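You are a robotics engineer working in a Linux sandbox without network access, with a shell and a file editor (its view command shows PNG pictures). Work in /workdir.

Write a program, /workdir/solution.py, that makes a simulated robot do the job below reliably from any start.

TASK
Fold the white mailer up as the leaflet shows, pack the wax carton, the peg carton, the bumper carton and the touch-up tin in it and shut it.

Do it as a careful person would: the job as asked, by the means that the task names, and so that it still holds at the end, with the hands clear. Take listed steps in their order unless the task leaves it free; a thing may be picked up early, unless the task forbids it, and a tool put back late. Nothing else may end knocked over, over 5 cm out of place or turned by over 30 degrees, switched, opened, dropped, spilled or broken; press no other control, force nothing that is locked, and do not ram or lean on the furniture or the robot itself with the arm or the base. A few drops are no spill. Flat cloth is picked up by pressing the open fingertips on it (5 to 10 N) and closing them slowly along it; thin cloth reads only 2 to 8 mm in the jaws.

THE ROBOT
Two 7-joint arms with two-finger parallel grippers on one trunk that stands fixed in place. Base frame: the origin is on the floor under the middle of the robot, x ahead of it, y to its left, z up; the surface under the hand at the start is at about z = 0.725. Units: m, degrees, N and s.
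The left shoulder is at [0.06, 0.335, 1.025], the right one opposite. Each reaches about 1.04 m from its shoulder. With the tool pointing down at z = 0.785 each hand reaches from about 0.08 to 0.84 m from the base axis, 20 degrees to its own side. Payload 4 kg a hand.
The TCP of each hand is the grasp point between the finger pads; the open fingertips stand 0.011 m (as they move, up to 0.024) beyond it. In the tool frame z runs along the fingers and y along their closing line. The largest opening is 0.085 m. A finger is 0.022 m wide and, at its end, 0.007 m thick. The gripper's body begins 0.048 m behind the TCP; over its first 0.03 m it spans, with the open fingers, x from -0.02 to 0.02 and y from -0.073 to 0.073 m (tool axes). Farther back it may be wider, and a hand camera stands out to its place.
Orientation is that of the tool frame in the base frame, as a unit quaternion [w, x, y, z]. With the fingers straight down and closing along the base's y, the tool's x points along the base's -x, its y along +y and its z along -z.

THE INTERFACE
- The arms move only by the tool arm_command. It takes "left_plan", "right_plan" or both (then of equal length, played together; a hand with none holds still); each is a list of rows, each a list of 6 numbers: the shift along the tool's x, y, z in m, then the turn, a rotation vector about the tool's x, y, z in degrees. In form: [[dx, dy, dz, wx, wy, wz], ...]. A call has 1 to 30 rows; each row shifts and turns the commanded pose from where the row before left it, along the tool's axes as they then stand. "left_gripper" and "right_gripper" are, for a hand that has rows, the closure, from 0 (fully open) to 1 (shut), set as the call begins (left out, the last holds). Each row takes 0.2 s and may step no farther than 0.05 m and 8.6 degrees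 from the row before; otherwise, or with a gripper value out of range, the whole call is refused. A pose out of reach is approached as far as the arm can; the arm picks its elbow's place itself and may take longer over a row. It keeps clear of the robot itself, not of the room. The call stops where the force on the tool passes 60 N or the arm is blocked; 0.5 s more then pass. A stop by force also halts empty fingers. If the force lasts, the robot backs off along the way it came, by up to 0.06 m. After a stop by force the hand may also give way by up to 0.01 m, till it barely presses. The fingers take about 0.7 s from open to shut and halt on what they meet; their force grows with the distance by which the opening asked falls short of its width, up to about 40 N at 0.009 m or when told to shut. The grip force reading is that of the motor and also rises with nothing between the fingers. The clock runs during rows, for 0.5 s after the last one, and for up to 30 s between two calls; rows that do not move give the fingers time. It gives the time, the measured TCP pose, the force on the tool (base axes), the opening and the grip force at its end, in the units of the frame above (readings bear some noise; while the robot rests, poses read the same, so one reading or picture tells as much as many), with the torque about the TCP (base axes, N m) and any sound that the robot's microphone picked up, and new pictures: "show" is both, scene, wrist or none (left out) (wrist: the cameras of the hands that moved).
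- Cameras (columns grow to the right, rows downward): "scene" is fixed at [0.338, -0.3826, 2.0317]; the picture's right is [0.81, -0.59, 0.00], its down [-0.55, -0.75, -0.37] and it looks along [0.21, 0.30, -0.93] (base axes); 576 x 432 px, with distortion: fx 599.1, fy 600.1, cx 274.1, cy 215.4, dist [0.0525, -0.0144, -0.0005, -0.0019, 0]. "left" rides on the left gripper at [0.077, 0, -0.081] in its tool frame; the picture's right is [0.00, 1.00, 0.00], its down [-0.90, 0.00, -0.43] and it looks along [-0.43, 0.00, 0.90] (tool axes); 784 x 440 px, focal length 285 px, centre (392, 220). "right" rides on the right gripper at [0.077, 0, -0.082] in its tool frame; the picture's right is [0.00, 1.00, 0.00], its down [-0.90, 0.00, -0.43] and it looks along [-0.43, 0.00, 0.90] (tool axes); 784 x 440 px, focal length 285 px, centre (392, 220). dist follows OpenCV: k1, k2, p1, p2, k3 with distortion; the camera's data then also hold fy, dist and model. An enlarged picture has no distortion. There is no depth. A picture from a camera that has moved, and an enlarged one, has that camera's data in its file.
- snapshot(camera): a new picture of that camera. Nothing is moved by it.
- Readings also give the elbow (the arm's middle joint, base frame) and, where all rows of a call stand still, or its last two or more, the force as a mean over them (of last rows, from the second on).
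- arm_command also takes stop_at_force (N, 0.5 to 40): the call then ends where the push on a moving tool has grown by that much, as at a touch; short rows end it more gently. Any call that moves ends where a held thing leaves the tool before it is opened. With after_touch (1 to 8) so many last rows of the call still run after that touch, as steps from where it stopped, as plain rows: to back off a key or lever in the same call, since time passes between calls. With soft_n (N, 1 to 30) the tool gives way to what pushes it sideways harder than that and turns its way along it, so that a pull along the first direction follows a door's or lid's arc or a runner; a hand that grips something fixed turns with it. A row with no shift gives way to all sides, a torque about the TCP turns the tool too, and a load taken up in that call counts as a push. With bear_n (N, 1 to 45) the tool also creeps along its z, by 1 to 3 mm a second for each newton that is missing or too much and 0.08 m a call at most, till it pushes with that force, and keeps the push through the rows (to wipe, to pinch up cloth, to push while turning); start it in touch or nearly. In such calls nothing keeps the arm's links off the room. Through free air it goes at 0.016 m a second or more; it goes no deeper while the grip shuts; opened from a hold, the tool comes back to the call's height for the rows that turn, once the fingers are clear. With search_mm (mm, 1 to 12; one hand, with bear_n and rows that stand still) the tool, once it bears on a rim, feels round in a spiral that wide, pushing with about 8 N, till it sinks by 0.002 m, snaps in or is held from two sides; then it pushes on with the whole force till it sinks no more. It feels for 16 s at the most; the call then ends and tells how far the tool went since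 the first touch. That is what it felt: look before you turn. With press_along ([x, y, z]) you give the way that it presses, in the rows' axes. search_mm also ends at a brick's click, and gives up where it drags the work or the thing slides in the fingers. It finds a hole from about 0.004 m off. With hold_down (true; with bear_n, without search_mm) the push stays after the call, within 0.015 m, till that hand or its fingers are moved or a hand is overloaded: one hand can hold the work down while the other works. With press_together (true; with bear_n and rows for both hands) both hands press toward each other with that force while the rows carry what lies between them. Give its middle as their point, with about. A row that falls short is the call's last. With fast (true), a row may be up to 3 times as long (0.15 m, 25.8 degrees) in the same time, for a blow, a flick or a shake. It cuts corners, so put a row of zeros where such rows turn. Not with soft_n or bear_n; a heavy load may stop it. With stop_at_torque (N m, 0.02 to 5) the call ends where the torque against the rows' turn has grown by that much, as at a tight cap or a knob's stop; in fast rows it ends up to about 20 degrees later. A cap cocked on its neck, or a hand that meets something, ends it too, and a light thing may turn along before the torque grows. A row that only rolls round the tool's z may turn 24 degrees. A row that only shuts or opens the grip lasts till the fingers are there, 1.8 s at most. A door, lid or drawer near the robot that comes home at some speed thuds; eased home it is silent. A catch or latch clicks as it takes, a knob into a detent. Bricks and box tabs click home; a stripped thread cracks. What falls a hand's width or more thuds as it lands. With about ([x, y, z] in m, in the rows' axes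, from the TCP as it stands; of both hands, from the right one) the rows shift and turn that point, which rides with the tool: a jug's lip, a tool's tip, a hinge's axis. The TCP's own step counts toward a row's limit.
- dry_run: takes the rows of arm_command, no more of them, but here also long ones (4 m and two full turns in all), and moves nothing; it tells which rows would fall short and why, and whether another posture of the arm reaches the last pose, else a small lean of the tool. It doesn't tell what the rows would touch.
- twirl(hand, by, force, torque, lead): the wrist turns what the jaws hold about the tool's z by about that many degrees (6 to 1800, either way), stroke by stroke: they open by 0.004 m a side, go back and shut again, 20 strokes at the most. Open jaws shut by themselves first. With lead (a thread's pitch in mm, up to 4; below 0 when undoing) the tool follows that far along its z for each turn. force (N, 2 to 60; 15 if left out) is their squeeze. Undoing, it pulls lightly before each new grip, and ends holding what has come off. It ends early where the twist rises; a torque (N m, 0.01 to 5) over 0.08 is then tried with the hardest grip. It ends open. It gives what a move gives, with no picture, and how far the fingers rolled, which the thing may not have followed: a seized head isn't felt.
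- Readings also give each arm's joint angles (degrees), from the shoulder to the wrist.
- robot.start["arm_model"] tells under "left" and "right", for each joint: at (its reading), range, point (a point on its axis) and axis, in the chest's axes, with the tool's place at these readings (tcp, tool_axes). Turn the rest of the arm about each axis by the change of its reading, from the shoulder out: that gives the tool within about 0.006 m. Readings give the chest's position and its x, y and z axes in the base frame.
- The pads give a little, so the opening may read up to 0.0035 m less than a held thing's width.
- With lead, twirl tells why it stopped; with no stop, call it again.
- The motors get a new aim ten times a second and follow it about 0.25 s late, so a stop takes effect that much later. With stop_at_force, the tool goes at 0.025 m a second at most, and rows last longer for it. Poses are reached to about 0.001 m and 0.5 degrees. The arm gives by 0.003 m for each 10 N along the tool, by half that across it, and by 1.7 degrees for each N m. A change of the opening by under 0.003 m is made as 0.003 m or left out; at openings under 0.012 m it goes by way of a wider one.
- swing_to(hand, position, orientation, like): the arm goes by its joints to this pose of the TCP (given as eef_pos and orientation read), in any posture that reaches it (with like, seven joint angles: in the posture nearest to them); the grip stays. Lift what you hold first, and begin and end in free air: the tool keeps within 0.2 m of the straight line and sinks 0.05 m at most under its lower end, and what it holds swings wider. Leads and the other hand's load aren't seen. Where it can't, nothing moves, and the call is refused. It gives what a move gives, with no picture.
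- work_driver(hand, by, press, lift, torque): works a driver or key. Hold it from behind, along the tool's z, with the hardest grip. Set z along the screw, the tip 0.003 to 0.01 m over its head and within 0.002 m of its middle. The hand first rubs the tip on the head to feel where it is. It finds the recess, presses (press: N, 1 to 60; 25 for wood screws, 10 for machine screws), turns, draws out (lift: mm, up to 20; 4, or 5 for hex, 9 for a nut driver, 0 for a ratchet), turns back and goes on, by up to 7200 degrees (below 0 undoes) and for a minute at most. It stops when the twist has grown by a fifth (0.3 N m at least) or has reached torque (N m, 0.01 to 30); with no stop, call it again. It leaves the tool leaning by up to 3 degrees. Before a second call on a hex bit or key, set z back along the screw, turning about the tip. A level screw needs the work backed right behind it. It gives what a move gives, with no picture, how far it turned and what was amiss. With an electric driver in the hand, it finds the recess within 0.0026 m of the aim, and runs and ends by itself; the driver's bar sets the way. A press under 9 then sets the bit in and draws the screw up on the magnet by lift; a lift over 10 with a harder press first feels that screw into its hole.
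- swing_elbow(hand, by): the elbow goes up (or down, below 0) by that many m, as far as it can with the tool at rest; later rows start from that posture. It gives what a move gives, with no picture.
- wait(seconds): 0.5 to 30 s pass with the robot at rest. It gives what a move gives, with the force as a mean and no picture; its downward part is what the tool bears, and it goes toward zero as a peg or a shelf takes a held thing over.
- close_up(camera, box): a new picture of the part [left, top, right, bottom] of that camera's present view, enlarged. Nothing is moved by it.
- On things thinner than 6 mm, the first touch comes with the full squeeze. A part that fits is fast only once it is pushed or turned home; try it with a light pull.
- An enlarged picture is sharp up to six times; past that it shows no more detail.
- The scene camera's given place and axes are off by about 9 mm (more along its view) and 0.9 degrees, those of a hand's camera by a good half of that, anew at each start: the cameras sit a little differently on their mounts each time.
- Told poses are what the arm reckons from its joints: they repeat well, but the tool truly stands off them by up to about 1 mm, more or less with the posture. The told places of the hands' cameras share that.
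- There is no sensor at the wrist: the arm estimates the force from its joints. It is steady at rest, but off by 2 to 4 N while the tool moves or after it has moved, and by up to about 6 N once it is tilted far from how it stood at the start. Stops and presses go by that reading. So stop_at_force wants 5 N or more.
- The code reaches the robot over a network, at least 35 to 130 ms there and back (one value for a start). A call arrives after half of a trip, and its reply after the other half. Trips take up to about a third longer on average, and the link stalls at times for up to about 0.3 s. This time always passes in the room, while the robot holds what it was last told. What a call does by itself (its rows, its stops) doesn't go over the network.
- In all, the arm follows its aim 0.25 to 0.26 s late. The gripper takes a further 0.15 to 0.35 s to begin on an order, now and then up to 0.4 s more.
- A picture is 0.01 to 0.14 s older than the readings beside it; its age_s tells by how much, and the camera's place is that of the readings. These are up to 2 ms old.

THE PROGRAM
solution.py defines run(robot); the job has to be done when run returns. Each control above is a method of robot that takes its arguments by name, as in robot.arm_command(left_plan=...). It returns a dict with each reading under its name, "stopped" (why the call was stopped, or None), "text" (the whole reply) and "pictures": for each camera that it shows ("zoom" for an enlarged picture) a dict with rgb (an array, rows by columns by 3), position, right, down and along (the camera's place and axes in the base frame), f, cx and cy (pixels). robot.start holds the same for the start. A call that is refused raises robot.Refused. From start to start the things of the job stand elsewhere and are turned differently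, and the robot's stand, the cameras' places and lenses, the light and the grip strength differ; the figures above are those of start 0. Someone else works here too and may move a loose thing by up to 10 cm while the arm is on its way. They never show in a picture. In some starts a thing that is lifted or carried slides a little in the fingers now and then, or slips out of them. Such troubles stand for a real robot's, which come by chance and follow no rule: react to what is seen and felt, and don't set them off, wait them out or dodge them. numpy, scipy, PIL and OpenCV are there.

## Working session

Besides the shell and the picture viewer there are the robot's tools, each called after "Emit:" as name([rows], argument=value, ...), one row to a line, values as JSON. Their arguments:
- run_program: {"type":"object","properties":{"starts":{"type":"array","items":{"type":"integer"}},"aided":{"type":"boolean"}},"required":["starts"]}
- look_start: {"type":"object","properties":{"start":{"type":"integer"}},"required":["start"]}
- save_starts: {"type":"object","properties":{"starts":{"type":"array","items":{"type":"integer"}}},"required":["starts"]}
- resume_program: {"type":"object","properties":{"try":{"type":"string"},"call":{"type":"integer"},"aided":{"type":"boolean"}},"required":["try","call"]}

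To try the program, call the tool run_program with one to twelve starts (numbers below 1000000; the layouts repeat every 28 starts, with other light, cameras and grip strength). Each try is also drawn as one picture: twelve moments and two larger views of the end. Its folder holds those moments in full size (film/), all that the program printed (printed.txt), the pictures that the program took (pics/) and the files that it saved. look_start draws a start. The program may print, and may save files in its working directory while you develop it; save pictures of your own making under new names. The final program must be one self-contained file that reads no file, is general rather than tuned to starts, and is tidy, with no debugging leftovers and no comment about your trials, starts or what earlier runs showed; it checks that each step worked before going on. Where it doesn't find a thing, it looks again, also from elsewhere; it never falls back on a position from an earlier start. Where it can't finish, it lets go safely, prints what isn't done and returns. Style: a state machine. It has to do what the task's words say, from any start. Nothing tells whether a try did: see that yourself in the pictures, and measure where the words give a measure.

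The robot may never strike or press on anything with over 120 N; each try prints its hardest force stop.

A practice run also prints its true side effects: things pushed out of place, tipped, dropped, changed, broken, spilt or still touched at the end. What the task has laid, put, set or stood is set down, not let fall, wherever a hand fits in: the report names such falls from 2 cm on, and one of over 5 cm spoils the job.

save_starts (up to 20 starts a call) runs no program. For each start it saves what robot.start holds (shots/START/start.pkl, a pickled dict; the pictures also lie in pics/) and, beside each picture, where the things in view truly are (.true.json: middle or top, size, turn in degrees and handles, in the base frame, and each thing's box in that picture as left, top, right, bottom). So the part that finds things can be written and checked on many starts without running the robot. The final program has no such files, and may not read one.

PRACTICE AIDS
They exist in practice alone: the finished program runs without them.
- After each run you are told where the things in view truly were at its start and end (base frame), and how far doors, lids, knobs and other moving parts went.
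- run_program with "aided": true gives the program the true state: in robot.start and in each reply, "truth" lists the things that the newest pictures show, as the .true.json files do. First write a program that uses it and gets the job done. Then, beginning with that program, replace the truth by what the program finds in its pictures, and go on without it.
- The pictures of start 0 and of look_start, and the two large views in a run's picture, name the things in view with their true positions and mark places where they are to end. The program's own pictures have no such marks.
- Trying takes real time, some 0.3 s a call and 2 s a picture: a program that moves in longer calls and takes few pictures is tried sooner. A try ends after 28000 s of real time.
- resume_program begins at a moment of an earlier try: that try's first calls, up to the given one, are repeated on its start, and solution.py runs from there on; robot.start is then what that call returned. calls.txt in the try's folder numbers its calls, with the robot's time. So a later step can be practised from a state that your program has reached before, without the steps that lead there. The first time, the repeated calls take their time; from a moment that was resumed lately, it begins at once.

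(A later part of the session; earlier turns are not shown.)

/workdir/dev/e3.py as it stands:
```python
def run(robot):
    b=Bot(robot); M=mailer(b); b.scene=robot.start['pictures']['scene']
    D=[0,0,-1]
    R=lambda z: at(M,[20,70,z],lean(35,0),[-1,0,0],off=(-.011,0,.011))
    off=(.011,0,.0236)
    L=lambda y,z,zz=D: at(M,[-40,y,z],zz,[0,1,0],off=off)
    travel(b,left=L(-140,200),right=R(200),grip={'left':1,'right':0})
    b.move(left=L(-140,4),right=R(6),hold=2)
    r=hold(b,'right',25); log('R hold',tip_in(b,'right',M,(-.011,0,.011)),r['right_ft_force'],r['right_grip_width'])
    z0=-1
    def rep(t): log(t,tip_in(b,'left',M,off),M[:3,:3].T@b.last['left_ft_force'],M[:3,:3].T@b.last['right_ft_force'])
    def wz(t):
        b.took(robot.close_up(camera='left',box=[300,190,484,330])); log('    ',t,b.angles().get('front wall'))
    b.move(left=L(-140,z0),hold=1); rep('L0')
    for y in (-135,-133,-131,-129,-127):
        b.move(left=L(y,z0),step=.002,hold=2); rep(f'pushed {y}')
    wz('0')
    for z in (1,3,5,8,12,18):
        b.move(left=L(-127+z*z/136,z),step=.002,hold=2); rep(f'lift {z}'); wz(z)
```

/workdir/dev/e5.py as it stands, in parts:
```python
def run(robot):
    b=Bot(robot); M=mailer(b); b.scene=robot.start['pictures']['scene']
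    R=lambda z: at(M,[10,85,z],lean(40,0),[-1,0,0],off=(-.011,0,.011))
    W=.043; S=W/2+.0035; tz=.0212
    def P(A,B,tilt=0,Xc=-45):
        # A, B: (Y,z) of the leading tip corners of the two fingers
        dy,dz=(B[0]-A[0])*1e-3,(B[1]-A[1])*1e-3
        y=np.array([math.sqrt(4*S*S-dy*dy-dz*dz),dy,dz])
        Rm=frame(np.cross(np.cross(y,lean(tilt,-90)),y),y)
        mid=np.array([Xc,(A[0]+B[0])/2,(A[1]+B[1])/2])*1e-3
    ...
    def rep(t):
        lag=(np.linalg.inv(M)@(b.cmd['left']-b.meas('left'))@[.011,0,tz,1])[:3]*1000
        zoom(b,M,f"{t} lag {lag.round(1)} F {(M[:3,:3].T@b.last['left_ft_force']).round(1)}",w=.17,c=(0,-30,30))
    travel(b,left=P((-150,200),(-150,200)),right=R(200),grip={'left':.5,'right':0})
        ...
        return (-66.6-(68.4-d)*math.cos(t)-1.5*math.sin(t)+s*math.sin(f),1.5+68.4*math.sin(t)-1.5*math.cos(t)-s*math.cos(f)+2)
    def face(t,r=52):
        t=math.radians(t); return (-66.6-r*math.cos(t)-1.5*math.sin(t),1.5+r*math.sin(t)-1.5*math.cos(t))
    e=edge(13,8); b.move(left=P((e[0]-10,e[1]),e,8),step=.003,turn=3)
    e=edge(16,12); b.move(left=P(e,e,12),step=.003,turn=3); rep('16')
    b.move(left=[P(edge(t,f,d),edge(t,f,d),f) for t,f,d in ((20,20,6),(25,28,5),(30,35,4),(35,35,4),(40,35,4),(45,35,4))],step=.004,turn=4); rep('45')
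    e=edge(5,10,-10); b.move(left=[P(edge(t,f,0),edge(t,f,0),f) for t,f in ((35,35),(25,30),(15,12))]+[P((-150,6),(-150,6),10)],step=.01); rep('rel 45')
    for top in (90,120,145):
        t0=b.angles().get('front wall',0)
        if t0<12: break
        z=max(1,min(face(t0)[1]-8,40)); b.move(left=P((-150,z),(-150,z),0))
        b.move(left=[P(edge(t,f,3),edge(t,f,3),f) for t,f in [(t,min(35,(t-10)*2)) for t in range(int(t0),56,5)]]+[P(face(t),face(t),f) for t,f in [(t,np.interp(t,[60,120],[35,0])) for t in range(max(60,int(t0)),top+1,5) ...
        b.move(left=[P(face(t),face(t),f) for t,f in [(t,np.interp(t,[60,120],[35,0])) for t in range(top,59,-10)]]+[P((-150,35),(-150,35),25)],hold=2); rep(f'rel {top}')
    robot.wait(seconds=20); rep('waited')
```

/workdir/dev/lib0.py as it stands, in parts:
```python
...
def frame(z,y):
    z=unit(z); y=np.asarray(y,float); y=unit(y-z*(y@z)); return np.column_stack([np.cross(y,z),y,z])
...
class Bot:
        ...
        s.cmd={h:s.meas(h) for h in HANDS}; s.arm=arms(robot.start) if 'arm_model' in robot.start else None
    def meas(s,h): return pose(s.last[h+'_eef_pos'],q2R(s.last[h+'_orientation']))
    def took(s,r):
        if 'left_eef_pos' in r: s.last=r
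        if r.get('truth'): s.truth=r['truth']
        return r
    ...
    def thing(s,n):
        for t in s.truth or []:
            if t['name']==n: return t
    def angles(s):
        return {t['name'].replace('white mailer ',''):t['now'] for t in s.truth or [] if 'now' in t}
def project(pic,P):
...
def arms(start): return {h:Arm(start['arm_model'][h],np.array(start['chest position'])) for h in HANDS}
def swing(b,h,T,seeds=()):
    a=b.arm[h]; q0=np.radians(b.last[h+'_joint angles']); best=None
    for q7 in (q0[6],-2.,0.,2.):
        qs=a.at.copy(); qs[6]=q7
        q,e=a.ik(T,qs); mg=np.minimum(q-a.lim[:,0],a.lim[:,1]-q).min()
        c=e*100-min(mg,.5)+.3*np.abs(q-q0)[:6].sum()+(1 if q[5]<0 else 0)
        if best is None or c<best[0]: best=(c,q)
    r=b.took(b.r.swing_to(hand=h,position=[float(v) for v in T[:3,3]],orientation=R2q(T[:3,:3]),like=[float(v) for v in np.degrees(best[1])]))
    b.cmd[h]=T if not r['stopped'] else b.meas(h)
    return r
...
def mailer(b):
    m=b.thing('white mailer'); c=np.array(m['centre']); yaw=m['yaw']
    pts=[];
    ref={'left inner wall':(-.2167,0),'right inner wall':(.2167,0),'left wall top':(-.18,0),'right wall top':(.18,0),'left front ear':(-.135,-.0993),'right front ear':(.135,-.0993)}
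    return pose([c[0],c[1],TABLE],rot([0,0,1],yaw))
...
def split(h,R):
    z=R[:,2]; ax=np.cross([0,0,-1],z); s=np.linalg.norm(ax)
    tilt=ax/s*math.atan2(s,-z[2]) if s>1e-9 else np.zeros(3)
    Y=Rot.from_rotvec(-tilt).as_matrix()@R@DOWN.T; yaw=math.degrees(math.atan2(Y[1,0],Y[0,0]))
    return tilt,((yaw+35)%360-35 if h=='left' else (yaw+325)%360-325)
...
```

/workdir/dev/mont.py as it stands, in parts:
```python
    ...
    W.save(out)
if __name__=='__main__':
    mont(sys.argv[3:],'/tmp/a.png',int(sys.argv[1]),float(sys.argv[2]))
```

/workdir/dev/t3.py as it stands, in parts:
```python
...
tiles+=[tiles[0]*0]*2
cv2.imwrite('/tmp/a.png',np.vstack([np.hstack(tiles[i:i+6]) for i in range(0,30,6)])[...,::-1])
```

View /workdir/runs/015_start23/film.png

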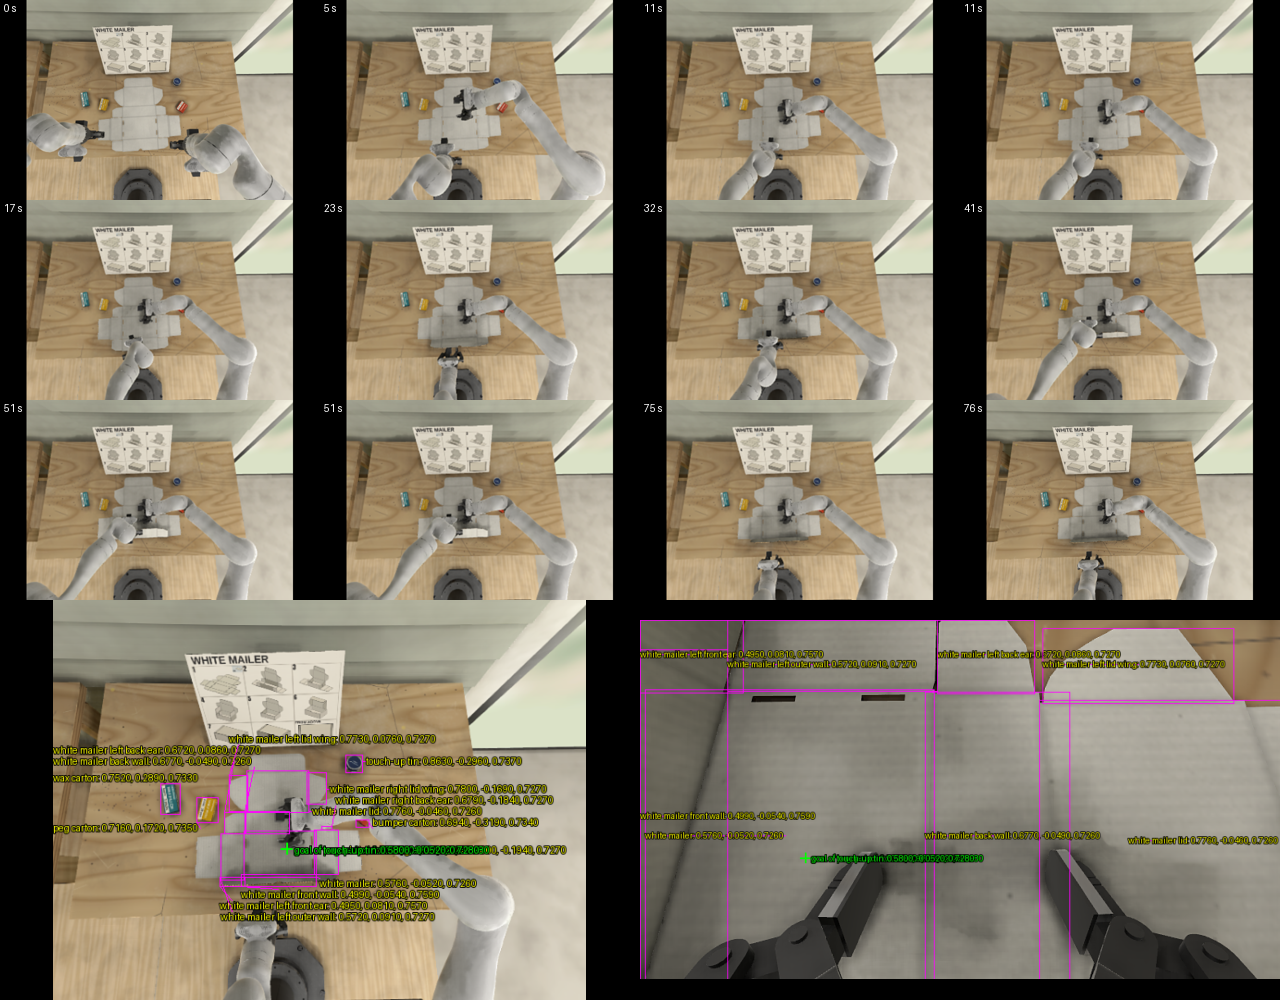

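```bash
mkdir -p /workdir/dev && cd /workdir/dev && cat > lsim.py <<'EOF'
"""Local stand-in: hinged card + two floating 2F-85 hands, same API as the robot (no pictures)."""
import mujoco, numpy as np, math, pickle, cv2, collections
from scipy.spatial.transform import Rotation as Rot
TABLE=.725
def rect(x0,x1,y0,y1): return [(x0,y0),(x1,y0),(x1,y1),(x0,y1)]
P={'front wall':('base',(0,-66.6),(-1,0,0),rect(-106.5,106.5,-135,-66.6),213),
   'back wall':('base',(0,66.4),(1,0,0),rect(-106.5,106.5,66.4,134.3),213),
   'lid':('back wall',(0,134.3),(1,0,0),rect(-98.3,98.3,134.3,264),197),
   'tuck flap':('lid',(0,264),(1,0,0),[(-93,264),(93,264),(93,304.5),(86.5,320),(71,326.5),(-71,326.5),(-86.5,320),(-93,304.5)],186)}
for n,s in (('left',-1),('right',1)):
    m=lambda L:[(s*x,y) for x,y in L]
    P[n+' front ear']=('front wall',(s*105,0),(0,-s,0),m([(105,-70),(168.5,-70),(168.5,-117),(143,-131),(105,-133)]),63)
    P[n+' back ear']=('back wall',(s*105,0),(0,-s,0),m([(105,70),(168.5,70),(168.5,117),(143,131),(105,133)]),63)
    P[n+' lid wing']=('lid',(s*97,0),(0,-s,0),m([(97,137),(120,142),(135,155),(156.6,193),(156.6,239),(97,258)]),121)
    P[n+' outer wall']=('base',(s*108.3,0),(0,-s,0),m(rect(108.3,176.3,-68.3,68.3)),136)
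    P[n+' wall top']=(n+' outer wall',(s*176.3,0),(0,-s,0),m(rect(176.3,183,-64.3,64.3)),130)
    P[n+' inner wall']=(n+' wall top',(s*183,0),(0,-s,0),m([(183,-64.3),(249.3,-61),(249.3,61),(183,64.3)]),130)
def mesh(name,poly,z0=0,z1=3):
    return f'<mesh name="{name}" vertex="'+' '.join(f'{x/1e3} {y/1e3} {z/1e3}' for x,y in poly for z in (z0,z1))+'"/>'
def area(p): p=np.array(p,float); return abs(np.cross(p,np.roll(p,-1,0)).sum())/2e6
def link(w):
    dy=(w-.0852)/2*1e3; y=37+dy; return dy,math.sqrt(57.5**2-y*y)-44
def xml(o):
    A=mesh('base',rect(-108.3,108.3,-66.5,66.5))+''.join(mesh(n,v[3]) for n,v in P.items())
    def body(n):
        par,h,ax,poly,L=P[n]; k=o['k']*L/213
        return f'<body name="{n}"><joint name="{n}" pos="{h[0]/1e3} {h[1]/1e3} .0015" axis="{ax[0]} {ax[1]} {ax[2]}" stiffness="{k}" damping="{k*.02}" armature="2e-5" frictionloss="{k*.008}" range="{o["rmin"]} 180"/><geom name="{n}" class="card" mesh="{n}" mass="{area(poly)*.45}"/>'+''.join(body(c) for c in P if P[c][0]==n)+'</body>'
    H=''
    for h in ('left','right'):
        H+=f'<body name="{h}" gravcomp="1"><inertial pos="0 0 0" mass="1.5" diaginertia=".01 .01 .01"/>'
        for a,k in zip(np.eye(3),(o['kl'],o['kl'],3000)): H+=f'<joint type="slide" axis="{a[0]} {a[1]} {a[2]}" stiffness="{k}" damping="{k*.05}"/>'
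        H+='<joint type="ball" stiffness="34" damping="1.5"/>'
        H+=f'<geom name="{h}:wrist" class="hand" type="cylinder" size=".044 .10" pos="0 0 -.24"/><geom name="{h}:base" class="hand" type="cylinder" size=".0375 .02" pos="0 0 -.12"/><geom name="{h}:palm" class="hand" size=".024 .040 .019" pos="0 0 -.083"/>'
        H+=f'<geom name="{h}:box" class="hand" size=".012 .017 .03" pos="-.045 0 -.112"/><geom name="{h}:cam" class="hand" size=".033 .016 .016" pos=".068 0 -.1"/><geom name="{h}:vision" class="hand" size=".03 .045 .025" pos=".06 0 -.165"/>'
        for f,s in (('+',1),('-',-1)):
            H+=f'<geom name="{h}:coupler{f}" class="hand" size=".012 .005 .03"/><geom name="{h}:spring{f}" class="hand" size=".0195 .005 .032"/><geom name="{h}:driver{f}" class="hand" size=".012 .007 .022"/>'
            H+=f'<body name="{h}{f}" gravcomp="1"><inertial pos="0 0 0" mass=".1" diaginertia="1e-4 1e-4 1e-4"/><joint name="{h}{f}y" type="slide" axis="0 {s} 0" stiffness="8900" damping="150"/><joint name="{h}{f}z" type="slide" axis="0 0 1" stiffness="30000" damping="200"/>'
            H+=f'<geom name="{h}:pad{f}" class="hand" friction="{o["mup"]}" priority="1" size=".011 .0034 .01875" pos="0 {s*.046} -.00815"/><geom name="{h}:back{f}" class="hand" size=".007 .0033 .017" pos="0 {s*.0526} -.0124"/><geom name="{h}:knuckle{f}" class="hand" size=".013 .014 .0075" pos="0 {s*.06} -.038"/></body>'
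        H+='</body>'
    I=''
    for n,(g,m) in o.get('items',{}).items(): I+=f'<body name="{n}"><freejoint name="{n}"/><geom name="{n}" class="card" {g} mass="{m}"/></body>'
    return f'''<mujoco><option timestep=".001" integrator="implicitfast" cone="elliptic" impratio="10"><flag midphase="disable"/></option>
<default><geom solref=".004 1" solimp=".95 .99 .001"/><default class="card"><geom type="mesh" friction="{o['muc']}" contype="1" conaffinity="7"/></default><default class="hand"><geom type="box" friction=".6" contype="2" conaffinity="5"/></default></default>
<asset>{A}</asset><worldbody><geom name="table" type="plane" size="2 2 .1" pos="0 0 {TABLE}" friction="{o['mut']}" contype="4" conaffinity="3"/>
<body name="base"><freejoint name="base"/><geom name="base" class="card" mesh="base" mass=".013"/>{''.join(body(c) for c in P if P[c][0]=='base')}</body>{H}{I}</worldbody></mujoco>'''
def wq(R): q=Rot.from_matrix(R).as_quat(); return q[[3,0,1,2]]
class Sim:
    class Refused(Exception): pass
    def __init__(s,centre=(.53,0),yaw=-90,seed=0,**o):
        s.o=o=dict(dict(k=.26,kl=1500,mup=.7,muc=.4,mut=.5,rmin=-100,set=.563),**o)
        s.m=m=mujoco.MjModel.from_xml_string(xml(o)); s.d=d=mujoco.MjData(m)
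        st=pickle.load(open('/workdir/shots/23/start.pkl','rb'))
        a=m.joint('base').qposadr[0]; d.qpos[a:a+7]=[*centre,TABLE,*wq(Rot.from_euler('z',yaw,degrees=True).as_matrix())]
        s.adr=np.array([m.joint(n).qposadr[0] for n in P]); s.rest=np.zeros(len(P)); s.latch={}
        s.H={}; s.cmd={}; s.w={}; s.wt={}; s.bear={}; s.hits=collections.OrderedDict(); s.frames=[]; s.trace=[]; s.dt=.2
        for h in ('left','right'):
            j=m.body(h).jntadr[0]; s.H[h]=m.jnt_qposadr[j]
            T=np.eye(4); T[:3,3]=st[h+'_eef_pos']; q=st[h+'_orientation']; T[:3,:3]=Rot.from_quat([*q[1:],q[0]]).as_matrix(); s.cmd[h]=T
            s.w[h]=s.wt[h]=.0852; s.aim(h,T); d.qpos[s.H[h]:s.H[h]+7]=m.qpos_spring[s.H[h]:s.H[h]+7]; s.fingers(h)
        s.names=[m.geom(i).name for i in range(m.ngeom)]
        mujoco.mj_forward(m,d); s.start=dict(st,**s.read()); s.on_row=None
    def aim(s,h,T): a=s.H[h]; s.m.qpos_spring[a:a+3]=T[:3,3]; s.m.qpos_spring[a+3:a+7]=wq(T[:3,:3])
    def width(s,h): return .0852+s.d.joint(h+'+y').qpos[0]+s.d.joint(h+'-y').qpos[0]
    def fingers(s,h):
        m=s.m; w=s.width(h); ask=max(s.w[h],w-.009); dy,dz=link(max(w,0))
        for f,g in (('+',1),('-',-1)):
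            m.qpos_spring[m.joint(h+f+'y').qposadr[0]]=(ask-.0852)/2; m.qpos_spring[m.joint(h+f+'z').qposadr[0]]=dz/1e3
            a=-dy/42.6*.8; dr=np.array([30.6+31.5*math.cos(a)+3.76*math.sin(a),-83.9+31.5*math.sin(a)-3.76*math.cos(a)])
            for n,p,q in (('coupler',dr,np.array([68.2+dy,-40.4+dz])),('spring',np.array([13.2,-77.9]),np.array([50.2+dy,-33.9+dz])),('driver',np.array([30.6,-83.9]),dr)):
                G=m.geom(f'{h}:{n}{f}'); c=(p+q)/2e3; t=-g*math.atan2(q[0]-p[0],q[1]-p[1]); G.pos[:]=[0,g*c[0],c[1]]; G.quat[:]=[math.cos(t/2),math.sin(t/2),0,0]; m.geom_sameframe[G.id]=0
    def force(s,h):
        a=s.H[h]; return (s.d.qpos[a:a+3]-s.m.qpos_spring[a:a+3])*[s.o['kl'],s.o['kl'],3000]
    def tick(s):
        m,d=s.m,s.d
        for h in s.H:
            s.w[h]+=np.clip(s.wt[h]-s.w[h],-.0012,.0012); s.fingers(h)
        q=d.qpos[s.adr]; c=s.o['set']; y=math.radians(10)
        s.rest=np.clip(s.rest,c*(q-y),np.maximum(c*(q+y),s.rest if s.o.get('mem',1) else -9)); m.qpos_spring[s.adr]=s.rest
        for n,g in (('left',-1),('right',1)):
            B=d.body(n+' inner wall'); p=B.xpos+B.xmat.reshape(3,3)@[g*.2493,0,.0015]; Z=d.body('base'); p=Z.xmat.reshape(3,3).T@(p-Z.xpos)
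            if n not in s.latch and abs(g*p[0]-.1016)<.002 and p[2]<.006:
                s.latch[n]=1; s.hits['CLICK '+n]=0
            if n in s.latch:
                for k in (' outer wall',' wall top',' inner wall'): J=m.joint(n+k); m.qpos_spring[J.qposadr[0]]=math.pi/2; J.stiffness[0]=2
        mujoco.mj_step(m,d,10)
        f=np.zeros(6)
        for i in range(d.ncon):
            c=d.contact[i]; a,b=sorted((s.names[c.geom1],s.names[c.geom2]),key=lambda n:':' not in n)
            if b=='table' and ':' not in a or a=='table': continue
            mujoco.mj_contactForce(m,d,i,f); k=a.rstrip('+-')+'>'+b
            if f[0]>.15: s.hits[k]=max(s.hits.get(k,0),f[0])
    def meas(s,h):
        B=s.d.body(h); T=np.eye(4); T[:3,3]=B.xpos; T[:3,:3]=B.xmat.reshape(3,3); return T
    def read(s,stopped=None):
        r={'stopped':stopped,'text':'','t':s.d.time,'pictures':{}}
        for h in s.H:
            T=s.meas(h); r[h+'_eef_pos']=list(T[:3,3]); r[h+'_orientation']=list(wq(T[:3,:3])); r[h+'_ft_force']=list(s.force(h).round(1)); r[h+'_grip_width']=s.width(h); r[h+'_joint angles']=[0]*7
        B=s.d.body('base'); R=B.xmat.reshape(3,3)
        r['truth']=[{'name':'white mailer','centre':list((B.xpos+R@[0,0,.0015]).round(4)),'yaw':round(math.degrees(math.atan2(R[1,0],R[0,0])),1),'tilt':round(math.degrees(math.acos(min(1,R[2,2]))))}]+[{'name':'white mailer '+n,'now':round(math.degrees(a),1)} for n,a in zip(P,s.d.qpos[s.adr])]
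        return r
    def arm_command(s,left_plan=None,right_plan=None,left_gripper=None,right_gripper=None,show=None,bear_n=None,hold_down=False,press_along=None,stop_at_force=None):
        plans={h:p for h,p in (('left',left_plan),('right',right_plan)) if p}
        for h,g in (('left',left_gripper),('right',right_gripper)):
            if g is not None: s.wt[h]=.0852*(1-g)
        for h in plans:
            s.bear.pop(h,None)
            if bear_n: s.bear[h]=(s.cmd[h][:3,:3]@np.array(press_along or [0,0,1.]),bear_n,s.cmd[h].copy())
        def creep(h):
            u,n,_=s.bear[h]; s.cmd[h][:3,3]+=u*np.clip((n+s.force(h)@u)*2e-5,-2e-4,2e-4)
        N=len(next(iter(plans.values()))); f0={h:s.force(h) for h in plans}
        for i in range(N):
            n=int(s.dt*100)
            for h,p in plans.items():
                assert np.linalg.norm(p[i][:3])<=.05001 and np.linalg.norm(p[i][3:])<=8.601
            R0={h:s.cmd[h][:3,:3].copy() for h in plans}
            dR={h:Rot.from_rotvec(np.radians(p[i][3:])/n).as_matrix() for h,p in plans.items()}
            for k in range(n):
                for h,p in plans.items():
                    s.cmd[h][:3,3]+=R0[h]@np.array(p[i][:3])/n; s.cmd[h][:3,:3]=s.cmd[h][:3,:3]@dR[h]
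                for h in s.H:
                    if h in s.bear: creep(h)
                    s.aim(h,s.cmd[h])
                s.tick()
            s.trace.append({h:(s.cmd[h].copy(),s.w[h]) for h in s.H})
            if s.on_row: s.on_row(s)
            for h in plans:
                if np.linalg.norm(s.force(h))>60: s.hits['FORCE '+h]=60
        for k in range(200 if bear_n else 30):
            for h in s.bear: creep(h); s.aim(h,s.cmd[h])
            s.tick()
        if not hold_down:
            for h in plans: s.bear.pop(h,None)
        return s.read()
    def wait(s,seconds):
        for k in range(int(min(seconds,1)*100)): s.tick()
        return s.read()
    def snapshot(s,camera=None): return s.read()
    def close_up(s,**k): return s.read()
    def draw(s,az=-60,el=25,c=(0,30,70),size=(420,340),span=520,label=''):
        m,d=s.m,s.d; B=d.body('base'); R=B.xmat.reshape(3,3); R=Rot.from_euler('z',math.atan2(R[1,0],R[0,0])).as_matrix()
        a,e=math.radians(az),math.radians(el); v=-R@np.array([math.cos(e)*math.cos(a),math.cos(e)*math.sin(a),math.sin(e)]); r=np.cross(v,[0,0,1]); r/=np.linalg.norm(r); u=np.cross(v,r)
        C=np.r_[B.xpos[:2],TABLE]+R@np.array(c)/1e3; k=size[0]/span*1e3; img=np.full((size[1],size[0],3),(120,160,190),np.uint8); zb=np.full(img.shape[:2],1e9); yy,xx=np.mgrid[:size[1],:size[0]]
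        from scipy.spatial import ConvexHull
        for i in range(1,m.ngeom):
            z=m.geom_size[i]; t=m.geom_type[i]
            if t==7: j=m.geom_dataid[i]; V=m.mesh_vert[m.mesh_vertadr[j]:m.mesh_vertadr[j]+m.mesh_vertnum[j]]
            elif t==5: V=np.array([(z[0]*math.cos(q),z[0]*math.sin(q),g*z[1]) for q in np.arange(12)*math.pi/6 for g in (-1,1)])
            else: V=np.array([(x,y,w) for x in (-1,1) for y in (-1,1) for w in (-1,1)])*z
            W=(V@d.geom_xmat[i].reshape(3,3).T+d.geom_xpos[i]-C)@np.array([r,u,v]).T*k+[size[0]/2,size[1]/2,0]; Hh=ConvexHull(W); n=s.names[i]
            col=np.array((60,60,230) if 'pad' in n else (130,110,90) if n.startswith('left:') else (90,130,90) if ':' in n else (200,240,255) if 'ear' in n or 'wing' in n else (250,250,250))
            for f,q in zip(Hh.simplices,Hh.equations):
                if q[2]>-1e-3: continue
                M=np.zeros(zb.shape,np.uint8); cv2.fillConvexPoly(M,(W[f,:2]*16).astype(np.int32),1,shift=4); M=M>0
                Z=np.full(zb.shape,1e9); Z[M]=np.clip(-(q[0]*xx[M]+q[1]*yy[M]+q[3])/q[2],W[f,2].min(),W[f,2].max()); M&=Z<zb; zb[M]=Z[M]; img[M]=col*(.45+.55*abs(q[:3]@[.35,.5,.79]))
        cv2.putText(img,label,(3,14),0,.45,(0,0,0),1); s.frames.append(img); return img
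    def sheet(s,cols=4,f='/tmp/a.png'):
        F=s.frames+[s.frames[0]*0]*(-len(s.frames)%cols); cv2.imwrite(f,np.vstack([np.hstack(F[i:i+cols]) for i in range(0,len(F),cols)]))
    def save(s): 
        import copy; return copy.deepcopy((s.d.qpos.copy(),s.m.qpos_spring.copy(),s.rest,s.latch,s.cmd,s.w,s.wt,s.bear))
    def load(s,st):
        import copy; q,sp,s.rest,s.latch,s.cmd,s.w,s.wt,s.bear=copy.deepcopy(st); s.d.qpos[:]=q; s.m.qpos_spring[:]=sp; s.d.qvel[:]=0
        for h in s.H: s.fingers(h)
        mujoco.mj_forward(s.m,s.d); s.start.update(s.read())
EOF
cat > lrun.py <<'EOF'
import sys,time,pickle,numpy as np,warnings
warnings.filterwarnings('ignore')
import lsim
def short(n): return ''.join(w[0] for w in n.split()).upper() if ' ' in n else n
def setup(files,**o):
    g={}; exec(compile(''.join(open(f).read() for f in files),'sol','exec'),g); S=lsim.Sim(**o)
    def zoom(b,M,tag='',**k):
        b.took(S.read()); m=b.thing('white mailer')
        print(tag[:60],'|',*(np.array(m['centre'])*1e3).round(1),m['yaw'],m['tilt'],{short(k):round(v) for k,v in b.angles().items() if abs(v)>1.5})
        print('     ',' '.join(f"{k.replace('left','L').replace('right','R').replace(' ','')}={v:.0f}" for k,v in S.hits.items())); S.hits.clear()
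        if o.get('draw'): S.draw(label=tag[:30],**o['draw'])
    g['zoom']=zoom; g['log']=print; g['SIM']=S
    return g,S
if __name__=='__main__':
    o=eval('dict('+sys.argv[1]+')'); g,S=setup(sys.argv[2:],**o); t=time.time()
    try: g['run'](S)
    finally:
        print('sim',round(S.d.time),'real',round(time.time()-t))
        if S.frames: S.sheet(o.get('cols',4))
EOF
python3 lrun.py "draw=dict(az=-20)" lib0.py e5.py
```

```text
sim 0 real 0Traceback (most recent call last):
  File "/workdir/dev/lrun.py", line 16, in <module>
    try: g['run'](S)
         ~~~~~~~~^^^
  File "sol", line 154, in run
KeyError: 'scene'
```

```bash
cd /workdir/dev && sed -i "s/s.start=dict(st,\*\*s.read()); s.on_row=None/s.start=dict(st,**s.read()); s.start['pictures']=st['pictures']; s.on_row=None/; s/s.start.update(s.read())$/s.start.update({k:v for k,v in s.read().items() if k!='pictures'})/" lsim.py && python3 lrun.py "draw=dict(az=-20)" lib0.py e5.py
```

```text
push lag [ 0.7  8.1 -1.6] F [ -0.8 -12.    5. ] | 530.1 0.0 726.5 -90.0 0 {}
      R:pad>base=8 R:pad>backwall=4 R:pad>lid=4 L:pad>table=6 L:pad>frontwall=9
A up lag [ 1.   7.2 -0.2] F [ -1.3 -10.6   0.9] | 530.6 0.2 726.5 -90.2 0 {'FW': 10}
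      L:pad>table=5 R:pad>base=8 L:pad>frontwall=12 R:pad>backwall=7 R:pad>lid=4
B in lag [-0.6  7.7 -0.3] F [  0.8 -11.5   1.1] | 531.0 0.3 726.5 -90.3 0 {'FW': 10}
      R:pad>base=8 L:pad>frontwall=12 R:pad>backwall=7
16 lag [-0.2  2.5 -0.1] F [ 0.3 -3.8  0.3] | 531.3 0.4 726.5 -90.3 0 {'FW': 21}
      R:pad>base=8 L:pad>frontwall=11 R:pad>backwall=7
45 lag [-0.   0.5  0.6] F [-0.  -0.8 -1.7] | 531.3 0.4 726.5 -90.3 0 {'FW': 46}
      R:pad>base=8 L:pad>frontwall=3 R:pad>backwall=7
rel 45 lag [-0. -0. -0.] F [0. 0. 0.] | 531.3 0.4 726.5 -90.3 0 {'FW': 20}
      R:pad>base=8 L:pad>frontwall=2 R:pad>backwall=7
90 lag [-0.1  2.6 -0.2] F [ 0.1 -3.9  0.7] | 531.4 0.4 726.5 -90.3 0 {'FW': 85}
      R:pad>base=8 R:pad>backwall=7 L:pad>frontwall=4
rel 90 lag [ 0. -0. -0.] F [0. 0. 0.] | 531.4 0.4 726.5 -90.4 0 {'FW': 42}
      R:pad>base=8 L:pad>frontwall=4 R:pad>backwall=7
120 lag [-0.1  2.6 -1.2] F [ 0.1 -3.8  3.6] | 531.5 0.5 726.5 -90.4 0 {'FW': 115}
      R:pad>base=8 R:pad>backwall=8 L:pad>frontwall=4
rel 120 lag [-0. -0. -0.] F [0. 0. 0.] | 531.6 0.5 726.5 -90.4 0 {'FW': 59}
      R:pad>base=8 L:pad>frontwall=4 R:pad>backwall=8
145 lag [-0.2  2.3 -2.5] F [ 0.2 -3.5  7.4] | 531.7 0.5 726.4 -90.4 0 {'FW': 140, 'LFE': -6, 'RFE': -6}
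      R:pad>base=8 R:pad>backwall=8 L:pad>frontwall=5 Rfrontear>Routerwall=4 base>Lfrontear=11 base>Rfrontear=11 Lfrontear>Louterwall=4
rel 145 lag [-0. -0. -0.] F [0. 0. 0.] | 531.8 0.5 726.5 -90.4 0 {'FW': 73}
      base>Lfrontear=10 base>Rfrontear=10 R:pad>base=8 L:pad>frontwall=5 Lfrontear>Louterwall=3 Rfrontear>Routerwall=3 R:pad>backwall=8
waited lag [-0. -0. -0.] F [0. 0. 0.] | 531.8 0.5 726.5 -90.4 0 {'FW': 73}
      R:pad>base=8 R:pad>backwall=7
sim 48 real 16
```

```bash
cd /workdir/dev && python3 - <<'EOF'
s=open('lsim.py').read()
s=s.replace("""        m=s.m; w=s.width(h); ask=max(s.w[h],w-.009); dy,dz=link(max(w,0))
""","""        m=s.m; a=s.H[h]; w=.0852+s.d.qpos[a+7]+s.d.qpos[a+9]; ask=max(s.w[h],w-.009); key=(round(w,4),round(ask,4))
        if s.seen.get(h)==key: return
        s.seen[h]=key; dy,dz=link(max(w,0))
""").replace("s.H={}; s.cmd={}","s.seen={}; s.H={}; s.cmd={}")
s=s.replace("def wq(R): q=Rot.from_matrix(R).as_quat(); return q[[3,0,1,2]]","def wq(R): q=np.zeros(4); mujoco.mju_mat2Quat(q,np.ascontiguousarray(R).ravel()); return q")
s=s.replace("""        for n,g in (('left',-1),('right',1)):
            B=d.body""","""        for n,g,i in (('left',-1,9),('right',1,15)):
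            if q[i]<1.2: continue
            B=d.body""")
s=s.replace("""        for i in range(d.ncon):
            c=d.contact[i]; a,b=sorted((s.names[c.geom1],s.names[c.geom2]),key=lambda n:':' not in n)
            if b=='table' and ':' not in a or a=='table': continue
""","""        s.n+=1
        if s.n%5: return
        for i,(g1,g2) in enumerate(d.contact.geom.tolist()):
            a,b=s.names[g1],s.names[g2]
            if ':' not in a: a,b=b,a
            if b=='table' and ':' not in a or a=='table': continue
""").replace("s.seen={};","s.seen={}; s.n=0;").replace("s.w[h]+=np.clip(s.wt[h]-s.w[h],-.0012,.0012)","s.w[h]+=max(-.0012,min(.0012,s.wt[h]-s.w[h]))").replace("u*np.clip((n+s.force(h)@u)*2e-5,-2e-4,2e-4)","u*max(-2e-4,min(2e-4,(n+s.force(h)@u)*2e-5))")
s=s.replace("for h in s.H: s.fingers(h)\n        mujoco.mj_forward","s.seen={}\n        for h in s.H: s.fingers(h)\n        mujoco.mj_forward").replace('timestep=".001"','timestep=".002"').replace("mj_step(m,d,10)","mj_step(m,d,5)")
open('lsim.py','w').write(s)
EOF
python3 lrun.py "" lib0.py e5.py | tail -7
cat > core.py <<'EOF'
"""Fold the white mailer, pack the four things in it and shut it.  Lengths are in mm, angles in degrees."""
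import math
import numpy as np
import cv2

HANDS = ('left', 'right')
HAND_OF = {-1: 'left', 1: 'right'}
TABLE = 725.0
OPEN = 85.2


# ---------------------------------------------------------------- poses

def sin(a):
    return math.sin(math.radians(a))


def cos(a):
    return math.cos(math.radians(a))


def unit(v):
    v = np.asarray(v, float)
    return v / np.linalg.norm(v)


def spin(vector):
    """Rotation matrix of a rotation vector."""
    return cv2.Rodrigues(np.radians(np.asarray(vector, float)))[0]


def spin_of(R):
    """Rotation vector of a rotation matrix."""
    return np.degrees(Rotation.from_matrix(R).as_rotvec())


def pose(p=(0, 0, 0), R=np.eye(3)):
    T = np.eye(4)
    T[:3, :3], T[:3, 3] = R, p
    return T


def apply(T, points):
    return np.asarray(points, float) @ T[:3, :3].T + T[:3, 3]


def shifted(T, by):
    return pose(by) @ T


def backed(T, by):
    """The tool pose T drawn back along its fingers."""
    return T @ pose((0, 0, -by))


def axes(z, x):
    """Tool axes with the fingers along z and the camera's side as near to x as can be."""
    z = unit(z)
    x = unit(np.asarray(x, float) - z * (z @ np.asarray(x, float)))
    return np.column_stack([x, np.cross(z, x), z])


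def heading(azimuth):
    return np.array([cos(azimuth), sin(azimuth), 0.0])


def leaning(tilt, toward, camera):
    """Axes of a hand that stands upright with its camera toward one azimuth and then leans toward another."""
    return spin(tilt * heading(toward + 90)) @ axes((0, 0, -1), heading(camera))


def placed(R, point, part):
    """Tool pose with axes R that has `part` (tool frame) at `point`."""
    return pose(np.asarray(point, float) - R @ np.asarray(part, float), R)


def mirrored(T, side):
    """A tool pose made for the mailer's right side (1), for either side."""
    return T if side > 0 else np.diag([-1., 1, 1, 1]) @ T @ np.diag([1., -1, 1, 1])


def row(A, B):
    return np.r_[A[:3, :3].T @ (B[:3, 3] - A[:3, 3]), spin_of(A[:3, :3].T @ B[:3, :3])]


def blend(A, B, share):
    r = row(A, B) * share
    return A @ pose(r[:3], spin(r[3:]))


def tip_reach(width):
    """How far the fingertips stand beyond the TCP at an opening."""
    return math.sqrt(57.5 ** 2 - (width / 2 - 5.6) ** 2) - 33.5


# ---------------------------------------------------------------- the arms

from scipy.spatial.transform import Rotation
UPRIGHT = axes((0, 0, -1), (-1, 0, 0))


class Trouble(Exception):
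    """A step did not go as it should."""


class Arms:
    """Both arms, moved through lists of tool poses in the base frame."""

    def __init__(self, robot):
        self.robot = robot
        self.reading = robot.start
        self.aim = {hand: self.pose(hand) for hand in HANDS}

    def pose(self, hand):
        w, x, y, z = self.reading[hand + '_orientation']
        return pose(np.array(self.reading[hand + '_eef_pos']) * 1000, Rotation.from_quat([x, y, z, w]).as_matrix())

    def width(self, hand):
        return self.reading[hand + '_grip_width'] * 1000

    def force(self, hand):
        return np.array(self.reading[hand + '_ft_force'])

    def follow(self, paths, step=40, turn=8, widths=None, rest=0, **options):
        """Take each hand of `paths` through its poses; both hands keep in step."""
        ways = {hand: [self.aim[hand]] for hand in paths}
        for i in range(max(map(len, paths.values()))):
            legs = {hand: (ways[hand][-1], path[min(i, len(path) - 1)]) for hand, path in paths.items()}
            sizes = [np.linalg.norm(row(*leg).reshape(2, 3), axis=1) / (step, turn) for leg in legs.values()]
            count = max(1, math.ceil(np.max(sizes) - 1e-6))
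            for hand, leg in legs.items():
                ways[hand] += [blend(*leg, (j + 1) / count) for j in range(count)]
        for way in ways.values():
            way += [way[-1]] * rest
        grips = {hand + '_gripper': float(np.clip(1 - width / OPEN, 0, 1)) for hand, width in (widths or {}).items()}
        for first in range(0, len(way) - 1, 30):
            parts = {hand: way[first:first + 31] for hand, way in ways.items()}
            plans = {hand + '_plan': [(row(A, B) * [.001, .001, .001, 1, 1, 1]).tolist() for A, B in zip(part, part[1:])]
                     for hand, part in parts.items()}
            self.reading = self.robot.arm_command(**plans, **grips, **options)
            grips = {}
            if self.reading['stopped']:
                self.aim.update({hand: self.pose(hand) for hand in paths})
                if 'stop_at_force' not in options:
                    raise Trouble('the arm was stopped: ' + self.reading['stopped'])
                return True
            self.aim.update({hand: part[-1] for hand, part in parts.items()})
        return False

    def move(self, hand, *path, width=None, **options):
        return self.follow({hand: path}, widths=None if width is None else {hand: width}, **options)

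    def travel(self, goals, **options):
        """Go through free air, turning each hand the way round that its wrist allows."""
        ends = {hand: (self.tilt_and_yaw(hand, self.aim[hand]), self.tilt_and_yaw(hand, T)) for hand, T in goals.items()}
        count = max(math.ceil(max(np.linalg.norm(goals[hand][:3, 3] - self.aim[hand][:3, 3]) / 45,
                                  (abs(b[3] - a[3]) + np.linalg.norm(b[:3] - a[:3])) / 8.4, 1))
                    for hand, (a, b) in ends.items())
        paths = {hand: [] for hand in goals}
        for hand, (a, b) in ends.items():
            start, goal = self.aim[hand][:3, 3], goals[hand][:3, 3]
            for share in np.arange(1, count + 1) / count:
                turn = a + (b - a) * share
                paths[hand].append(pose(start + (goal - start) * share, spin(turn[:3]) @ spin((0, 0, turn[3])) @ UPRIGHT))
        self.follow(paths, step=49, turn=8.5, **options)
        for hand in goals:
            miss = np.linalg.norm(row(self.aim[hand], self.pose(hand)).reshape(2, 3), axis=1)
            if miss[0] > 6 or miss[1] > 2.5:
                self.aim[hand] = self.pose(hand)
                raise Trouble(f'the {hand} hand did not reach its place')

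    @staticmethod
    def tilt_and_yaw(hand, T):
        z = T[:3, 2]
        across = np.cross((0, 0, -1), z)
        size = np.linalg.norm(across)
        tilt = across / max(size, 1e-9) * math.degrees(math.atan2(size, -z[2]))
        level = spin(-tilt) @ T[:3, :3] @ UPRIGHT.T
        least = -35 if hand == 'left' else -325
        return np.r_[tilt, (math.degrees(math.atan2(level[1, 0], level[0, 0])) - least) % 360 + least]

    def bear_down(self, hand, force):
        """Press straight down and keep pressing until this hand is moved again."""
        down = self.aim[hand][:3, :3].T @ (0, 0, -1)
        self.move(hand, self.aim[hand], rest=3, bear_n=force, hold_down=True, press_along=down.tolist())
        self.aim[hand] = self.pose(hand)
EOF
cat > dbg.py <<'EOF'

LOG=open('log.txt','w')
np.set_printoptions(precision=1, suppress=True, linewidth=160)
def log(*a): print(*a,file=LOG,flush=True)
def short(n): return ''.join(w[0] for w in n.replace('white mailer ','').split()).upper()
def dproject(pic,P):
    d=np.asarray(P,float)/1000-pic['position']; return np.array([pic['cx']+pic['f']*(d@pic['right'])/(d@pic['along']),pic['cy']+pic['f']*(d@pic['down'])/(d@pic['along'])])
def thing(r,n): return next((t for t in r.get('truth',[]) if t['name']==n),None)
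def true_frame(r):
    m=thing(r,'white mailer'); return pose((m['centre'][0]*1000,m['centre'][1]*1000,TABLE),spin((0,0,m['yaw'])))
SCENE={}
def peek(arms,M,tag='',c=(0,40,40),w=230,cam='scene'):
    if cam=='scene':
        if not SCENE: SCENE.update(arms.robot.snapshot(camera='scene')['pictures']['scene'])
        sc=SCENE; P=apply(M,c); u=dproject(sc,P); k=w/1000*sc['f']/((P/1000-sc['position'])@sc['along'])
        r=arms.robot.close_up(camera='scene',box=[int(v) for v in (max(0,u[0]-k*1.33),max(0,u[1]-k),min(576,u[0]+k*1.33),min(432,u[1]+k))])
    else: r=arms.robot.snapshot(camera=cam)
    m=thing(r,'white mailer'); lag={h[0]:(M[:3,:3].T@(arms.aim[h]-arms.pose(h))[:3,3]).round(1).tolist() for h in HANDS}
    log(tag,'|',m and ((np.array(m['centre'])*1000).round().tolist(),m['yaw'],m['tilt']),' '.join(f"{short(t['name'])}={t['now']:.0f}" for t in r.get('truth',[]) if 'now' in t and abs(t['now'])>.9),
        '| lag',*[f'{h}{v}' for h,v in lag.items() if max(map(abs,v))>1],'F',*[(M[:3,:3].T@arms.force(h)).round().astype(int) for h in HANDS])
    return r
EOF
cat > lrun.py <<'EOF'
import sys,time,pickle,numpy as np,warnings
warnings.filterwarnings('ignore')
import lsim
def setup(files,**o):
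    g={}; exec(compile(''.join(open(f).read() for f in files),'sol','exec'),g); S=lsim.Sim(**o); short=g['short']
    if o.get('load'): S.load(pickle.load(open(f"/tmp/{o['load']}.pk",'rb')))
    def peek(arms,M,tag='',**k):
        r=S.read(); m=r['truth'][0]
        if o.get('quiet') and not tag.startswith('!'): return r
        H=[]
        for k,v in S.hits.items():
            a,_,b=k.partition('>'); a=a.replace('left:','l:').replace('right:','r:') if ':' in a else short(a); b=b if ':' in b or b in('table','base','lid') else short(b)
            if not(a.endswith(':pad') and b in('base','table')): H.append(f'{a}>{b}={v:.0f}' if not k.startswith('CLICK') else k)
        print(tag,'|',*(np.array(m['centre'])*1e3-[0,0,726.5]).round().astype(int),m['yaw'],m['tilt'] or '',' '.join(f"{short(t['name'])}={t['now']:.0f}" for t in r['truth'][1:] if abs(t['now'])>2.5),'|',*H); S.hits.clear()
        if o.get('draw'): S.draw(label=tag[:30],**o['draw'])
        return r
    g['peek']=peek; g['log']=print; g['SIM']=S; g['keep']=lambda n: pickle.dump(S.save(),open(f'/tmp/{n}.pk','wb')); g['OPT']=o
    return g,S
if __name__=='__main__':
    o=eval('dict('+sys.argv[1]+')'); g,S=setup(sys.argv[2:],**o); t=time.time()
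    try: g['run'](S)
    finally:
        print('sim',round(S.d.time),'real',round(time.time()-t)); pickle.dump(S.trace,open('/tmp/trace.pk','wb'))
        if S.frames: S.sheet(o.get('cols',4))
EOF
echo "OPT={}
def keep(n): pass" >> dbg.py
```

```text
145 lag [-0.2  2.3 -2.5] F [ 0.2 -3.5  7.5] | 531.8 0.4 726.4 -90.4 0 {'FW': 140, 'LFE': -6, 'RFE': -6}
      R:pad>base=8 R:pad>backwall=8 L:pad>frontwall=5 Routerwall>Rfrontear=3 Lfrontear>base=11 Rfrontear>base=11 Louterwall>Lfrontear=3
rel 145 lag [-0. -0. -0.] F [0. 0. 0.] | 531.8 0.4 726.5 -90.4 0 {'FW': 73}
      Lfrontear>base=10 Rfrontear>base=10 R:pad>base=8 L:pad>frontwall=5 Louterwall>Lfrontear=3 Routerwall>Rfrontear=3 R:pad>backwall=8
waited lag [-0. -0. -0.] F [0. 0. 0.] | 531.8 0.4 726.5 -90.4 0 {'FW': 73}
      R:pad>base=8 R:pad>backwall=8
sim 48 real 8
```

```bash
cd /workdir/dev && cat > f1.py <<'EOF'

def pressing(R, width, point, normal, finger=0):
    """Pose with axes R whose fingertips (or the one on side `finger` of the tool's y) rest on a face at `point`."""
    n = R.T @ normal
    middle, half = (finger * (width / 2 + 3.4), 3.4) if finger else (0, width / 2 + 6.8)
    return placed(R, point + normal * (11 * abs(n[0]) + half * abs(n[1])), (0, middle, tip_reach(width)))

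LIFT_WIDTH = 25
def edge_frame(point, inward):
    return pose((*point, 0), spin((0, 0, inward)))
def corners_at(a, b, tilt=0):
    """Leading corners of the two fingertips at (inward, up) a and b of an edge's frame."""
    half = LIFT_WIDTH / 2 + 3.4
    du, dz = b[0] - a[0], b[1] - a[1]
    y = unit((du, -math.sqrt(4 * half ** 2 - du ** 2 - dz ** 2), dz))
    z = np.array([sin(tilt), 0, -cos(tilt)])
    z = unit(z - y * (y @ z))
    return placed(np.column_stack([np.cross(y, z), y, z]), ((a[0] + b[0]) / 2, 0, (a[1] + b[1]) / 2), (11, 0, tip_reach(LIFT_WIDTH)))
def ramp(u, z, tilt, depth=8):
    """The fingers' faces, leaning outward, carry an edge at (u, z)."""
    p = (u + depth * sin(tilt), z - depth * cos(tilt))
    return corners_at(p, p, tilt)
def take_edge(arms, hand, E, bite):
    arms.move(hand, E @ corners_at((-7, 4), (-12, 5)), rest=1)
    arms.move(hand, E @ corners_at((-7, -1), (-12, 1)), rest=1)
    arms.move(hand, E @ corners_at((bite, -1), (-4, 1)), step=4, turn=6, rest=1)
    arms.move(hand, *[E @ T for T in (corners_at((bite + .5, 11), (-3, 1.5)), corners_at((bite + .5, 11), (bite, 1.5)),
              corners_at((-3, 11), (bite + 1, 1.5)), corners_at((-2, 8), (bite + 1.5, 8), 8), ramp(bite + 1.5, 20, 12))], step=3, turn=5)
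def hold(arms, hand, T, force=30):
    arms.move(hand, shifted(T, (0, 0, 3)), rest=1)
    arms.bear_down(hand, force)
def holder(point, tilt, toward, camera, width):
    return pressing(leaning(tilt, toward, camera), width, np.array([*point, 3.]), np.array([0, 0, 1.]))

def roll_pose(alpha, phi, r, tilt, width):
    d = lambda a: np.array([cos(a), 0, sin(a)])
    point = np.array([108.3, 0, 1.5]) + 68 * d(alpha) + 6.7 * d(alpha + phi / 2) + r * d(alpha + phi) + 1.5 * d(alpha + phi - 90)
    R = leaning(tilt, 0, -90)
    inner = -1 if R[0, 1] > 0 else 1
    return pressing(R, width, point, d(alpha + phi - 90), inner)
def outer_gap(T, width):
    s = 1 if T[0, 1] > 0 else -1
    a = apply(T, (0, s * width / 2, tip_reach(width))); z = T[:3, 2]
    top = a + z * (69.5 - a[2]) / z[2]
    return min(a[0], top[0]) - 109.8, a[2]
def roll_fit(phi, r, width, gap=0):
    best = min(np.arange(-25, 70, .25), key=lambda t: abs(outer_gap(roll_pose(90, phi, r, t, width), width)[0] - gap) + (50 if outer_gap(roll_pose(90, phi, r, t, width), width)[1] > 64 else 0))
    return best
EOF
cat > /tmp/q.py <<'EOF'
exec(open('core.py').read()+open('f1.py').read())
for phi,r,w in [(30,40,65),(45,40,65),(60,42,65),(75,46,65),(90,48,65),(105,50,65),(105,50,60),(120,50,55),(135,48,45),(150,44,32),(165,40,21),(180,40,10)]:
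    t=roll_fit(phi,r,w); T=roll_pose(90,phi,r,t,w); print(phi,r,w,t,np.round(outer_gap(T,w),1),T[:3,3].round(1))
EOF
python3 /tmp/q.py
```

```text
30 40 65 69.75 [ 2.2 47.5] [117.   0.  84.]
45 40 65 63.5 [-0.  44.6] [110.8   0.   81.4]
60 42 65 54.5 [-0.  43.1] [105.    0.   79.7]
75 46 65 44.0 [ 0.  42.2] [98.5  0.  77.3]
90 48 65 37.5 [ 0.  36.2] [94.6  0.  69.7]
105 50 65 34.75 [ 0.  25.6] [93.   0.  58.4]
105 50 60 27.75 [ 0.  34.8] [91.9  0.  65.2]
120 50 55 25.5 [-0.  26.4] [93.4  0.  56. ]
135 48 45 -10.0 [-0. 49.] [87.5  0.  66.2]
150 44 32 15.5 [-0.  26.1] [100.5   0.   52.6]
165 40 21 17.75 [ 0.  25.6] [107.1   0.   51.4]
180 40 10 14.0 [ 0.  26.3] [110.8   0.   50.8]
```

```bash
cd /workdir/dev && cat > /tmp/q.py <<'EOF'
exec(open('core.py').read()+open('f1.py').read())
for phi,r,t in [(30,38,70),(45,38,60),(60,40,50),(75,42,38),(90,45,27),(105,46,18),(120,44,10),(135,42,5),(150,40,2),(165,38,0),(180,36,0)]:
    w=min(np.arange(5,85,.5),key=lambda w:abs(outer_gap(roll_pose(90,phi,r,t,w),w)[0])); T=roll_pose(90,phi,r,t,w); print(phi,r,t,'w',w,np.round(outer_gap(T,w),1),T[:3,3].round(1))
EOF
python3 /tmp/q.py
```

```text
30 38 70 w 56.5 [ 0.1 53.6] [118.4   0.   86.8]
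45 38 60 w 55.0 [-0.1 53.7] [113.    0.   87.3]
60 40 50 w 56.0 [ 0.  52.1] [106.7   0.   86.1]
75 42 38 w 54.0 [-0.2 53.1] [100.6   0.   85.4]
90 45 27 w 54.0 [-0.1 51.2] [94.7  0.  81.2]
105 46 18 w 51.5 [ 0.1 47.9] [91.7  0.  75.3]
120 44 10 w 44.5 [-0.1 45.7] [91.5  0.  70.8]
135 42 5 w 37.0 [-0.  41.7] [93.3  0.  65.8]
150 40 2 w 28.5 [ 0.  37.7] [96.4  0.  61.6]
165 38 0 w 19.0 [-0.2 34.9] [100.1   0.   58.8]
180 36 0 w 9.5 [-0.2 33.5] [104.8   0.   57.5]
```

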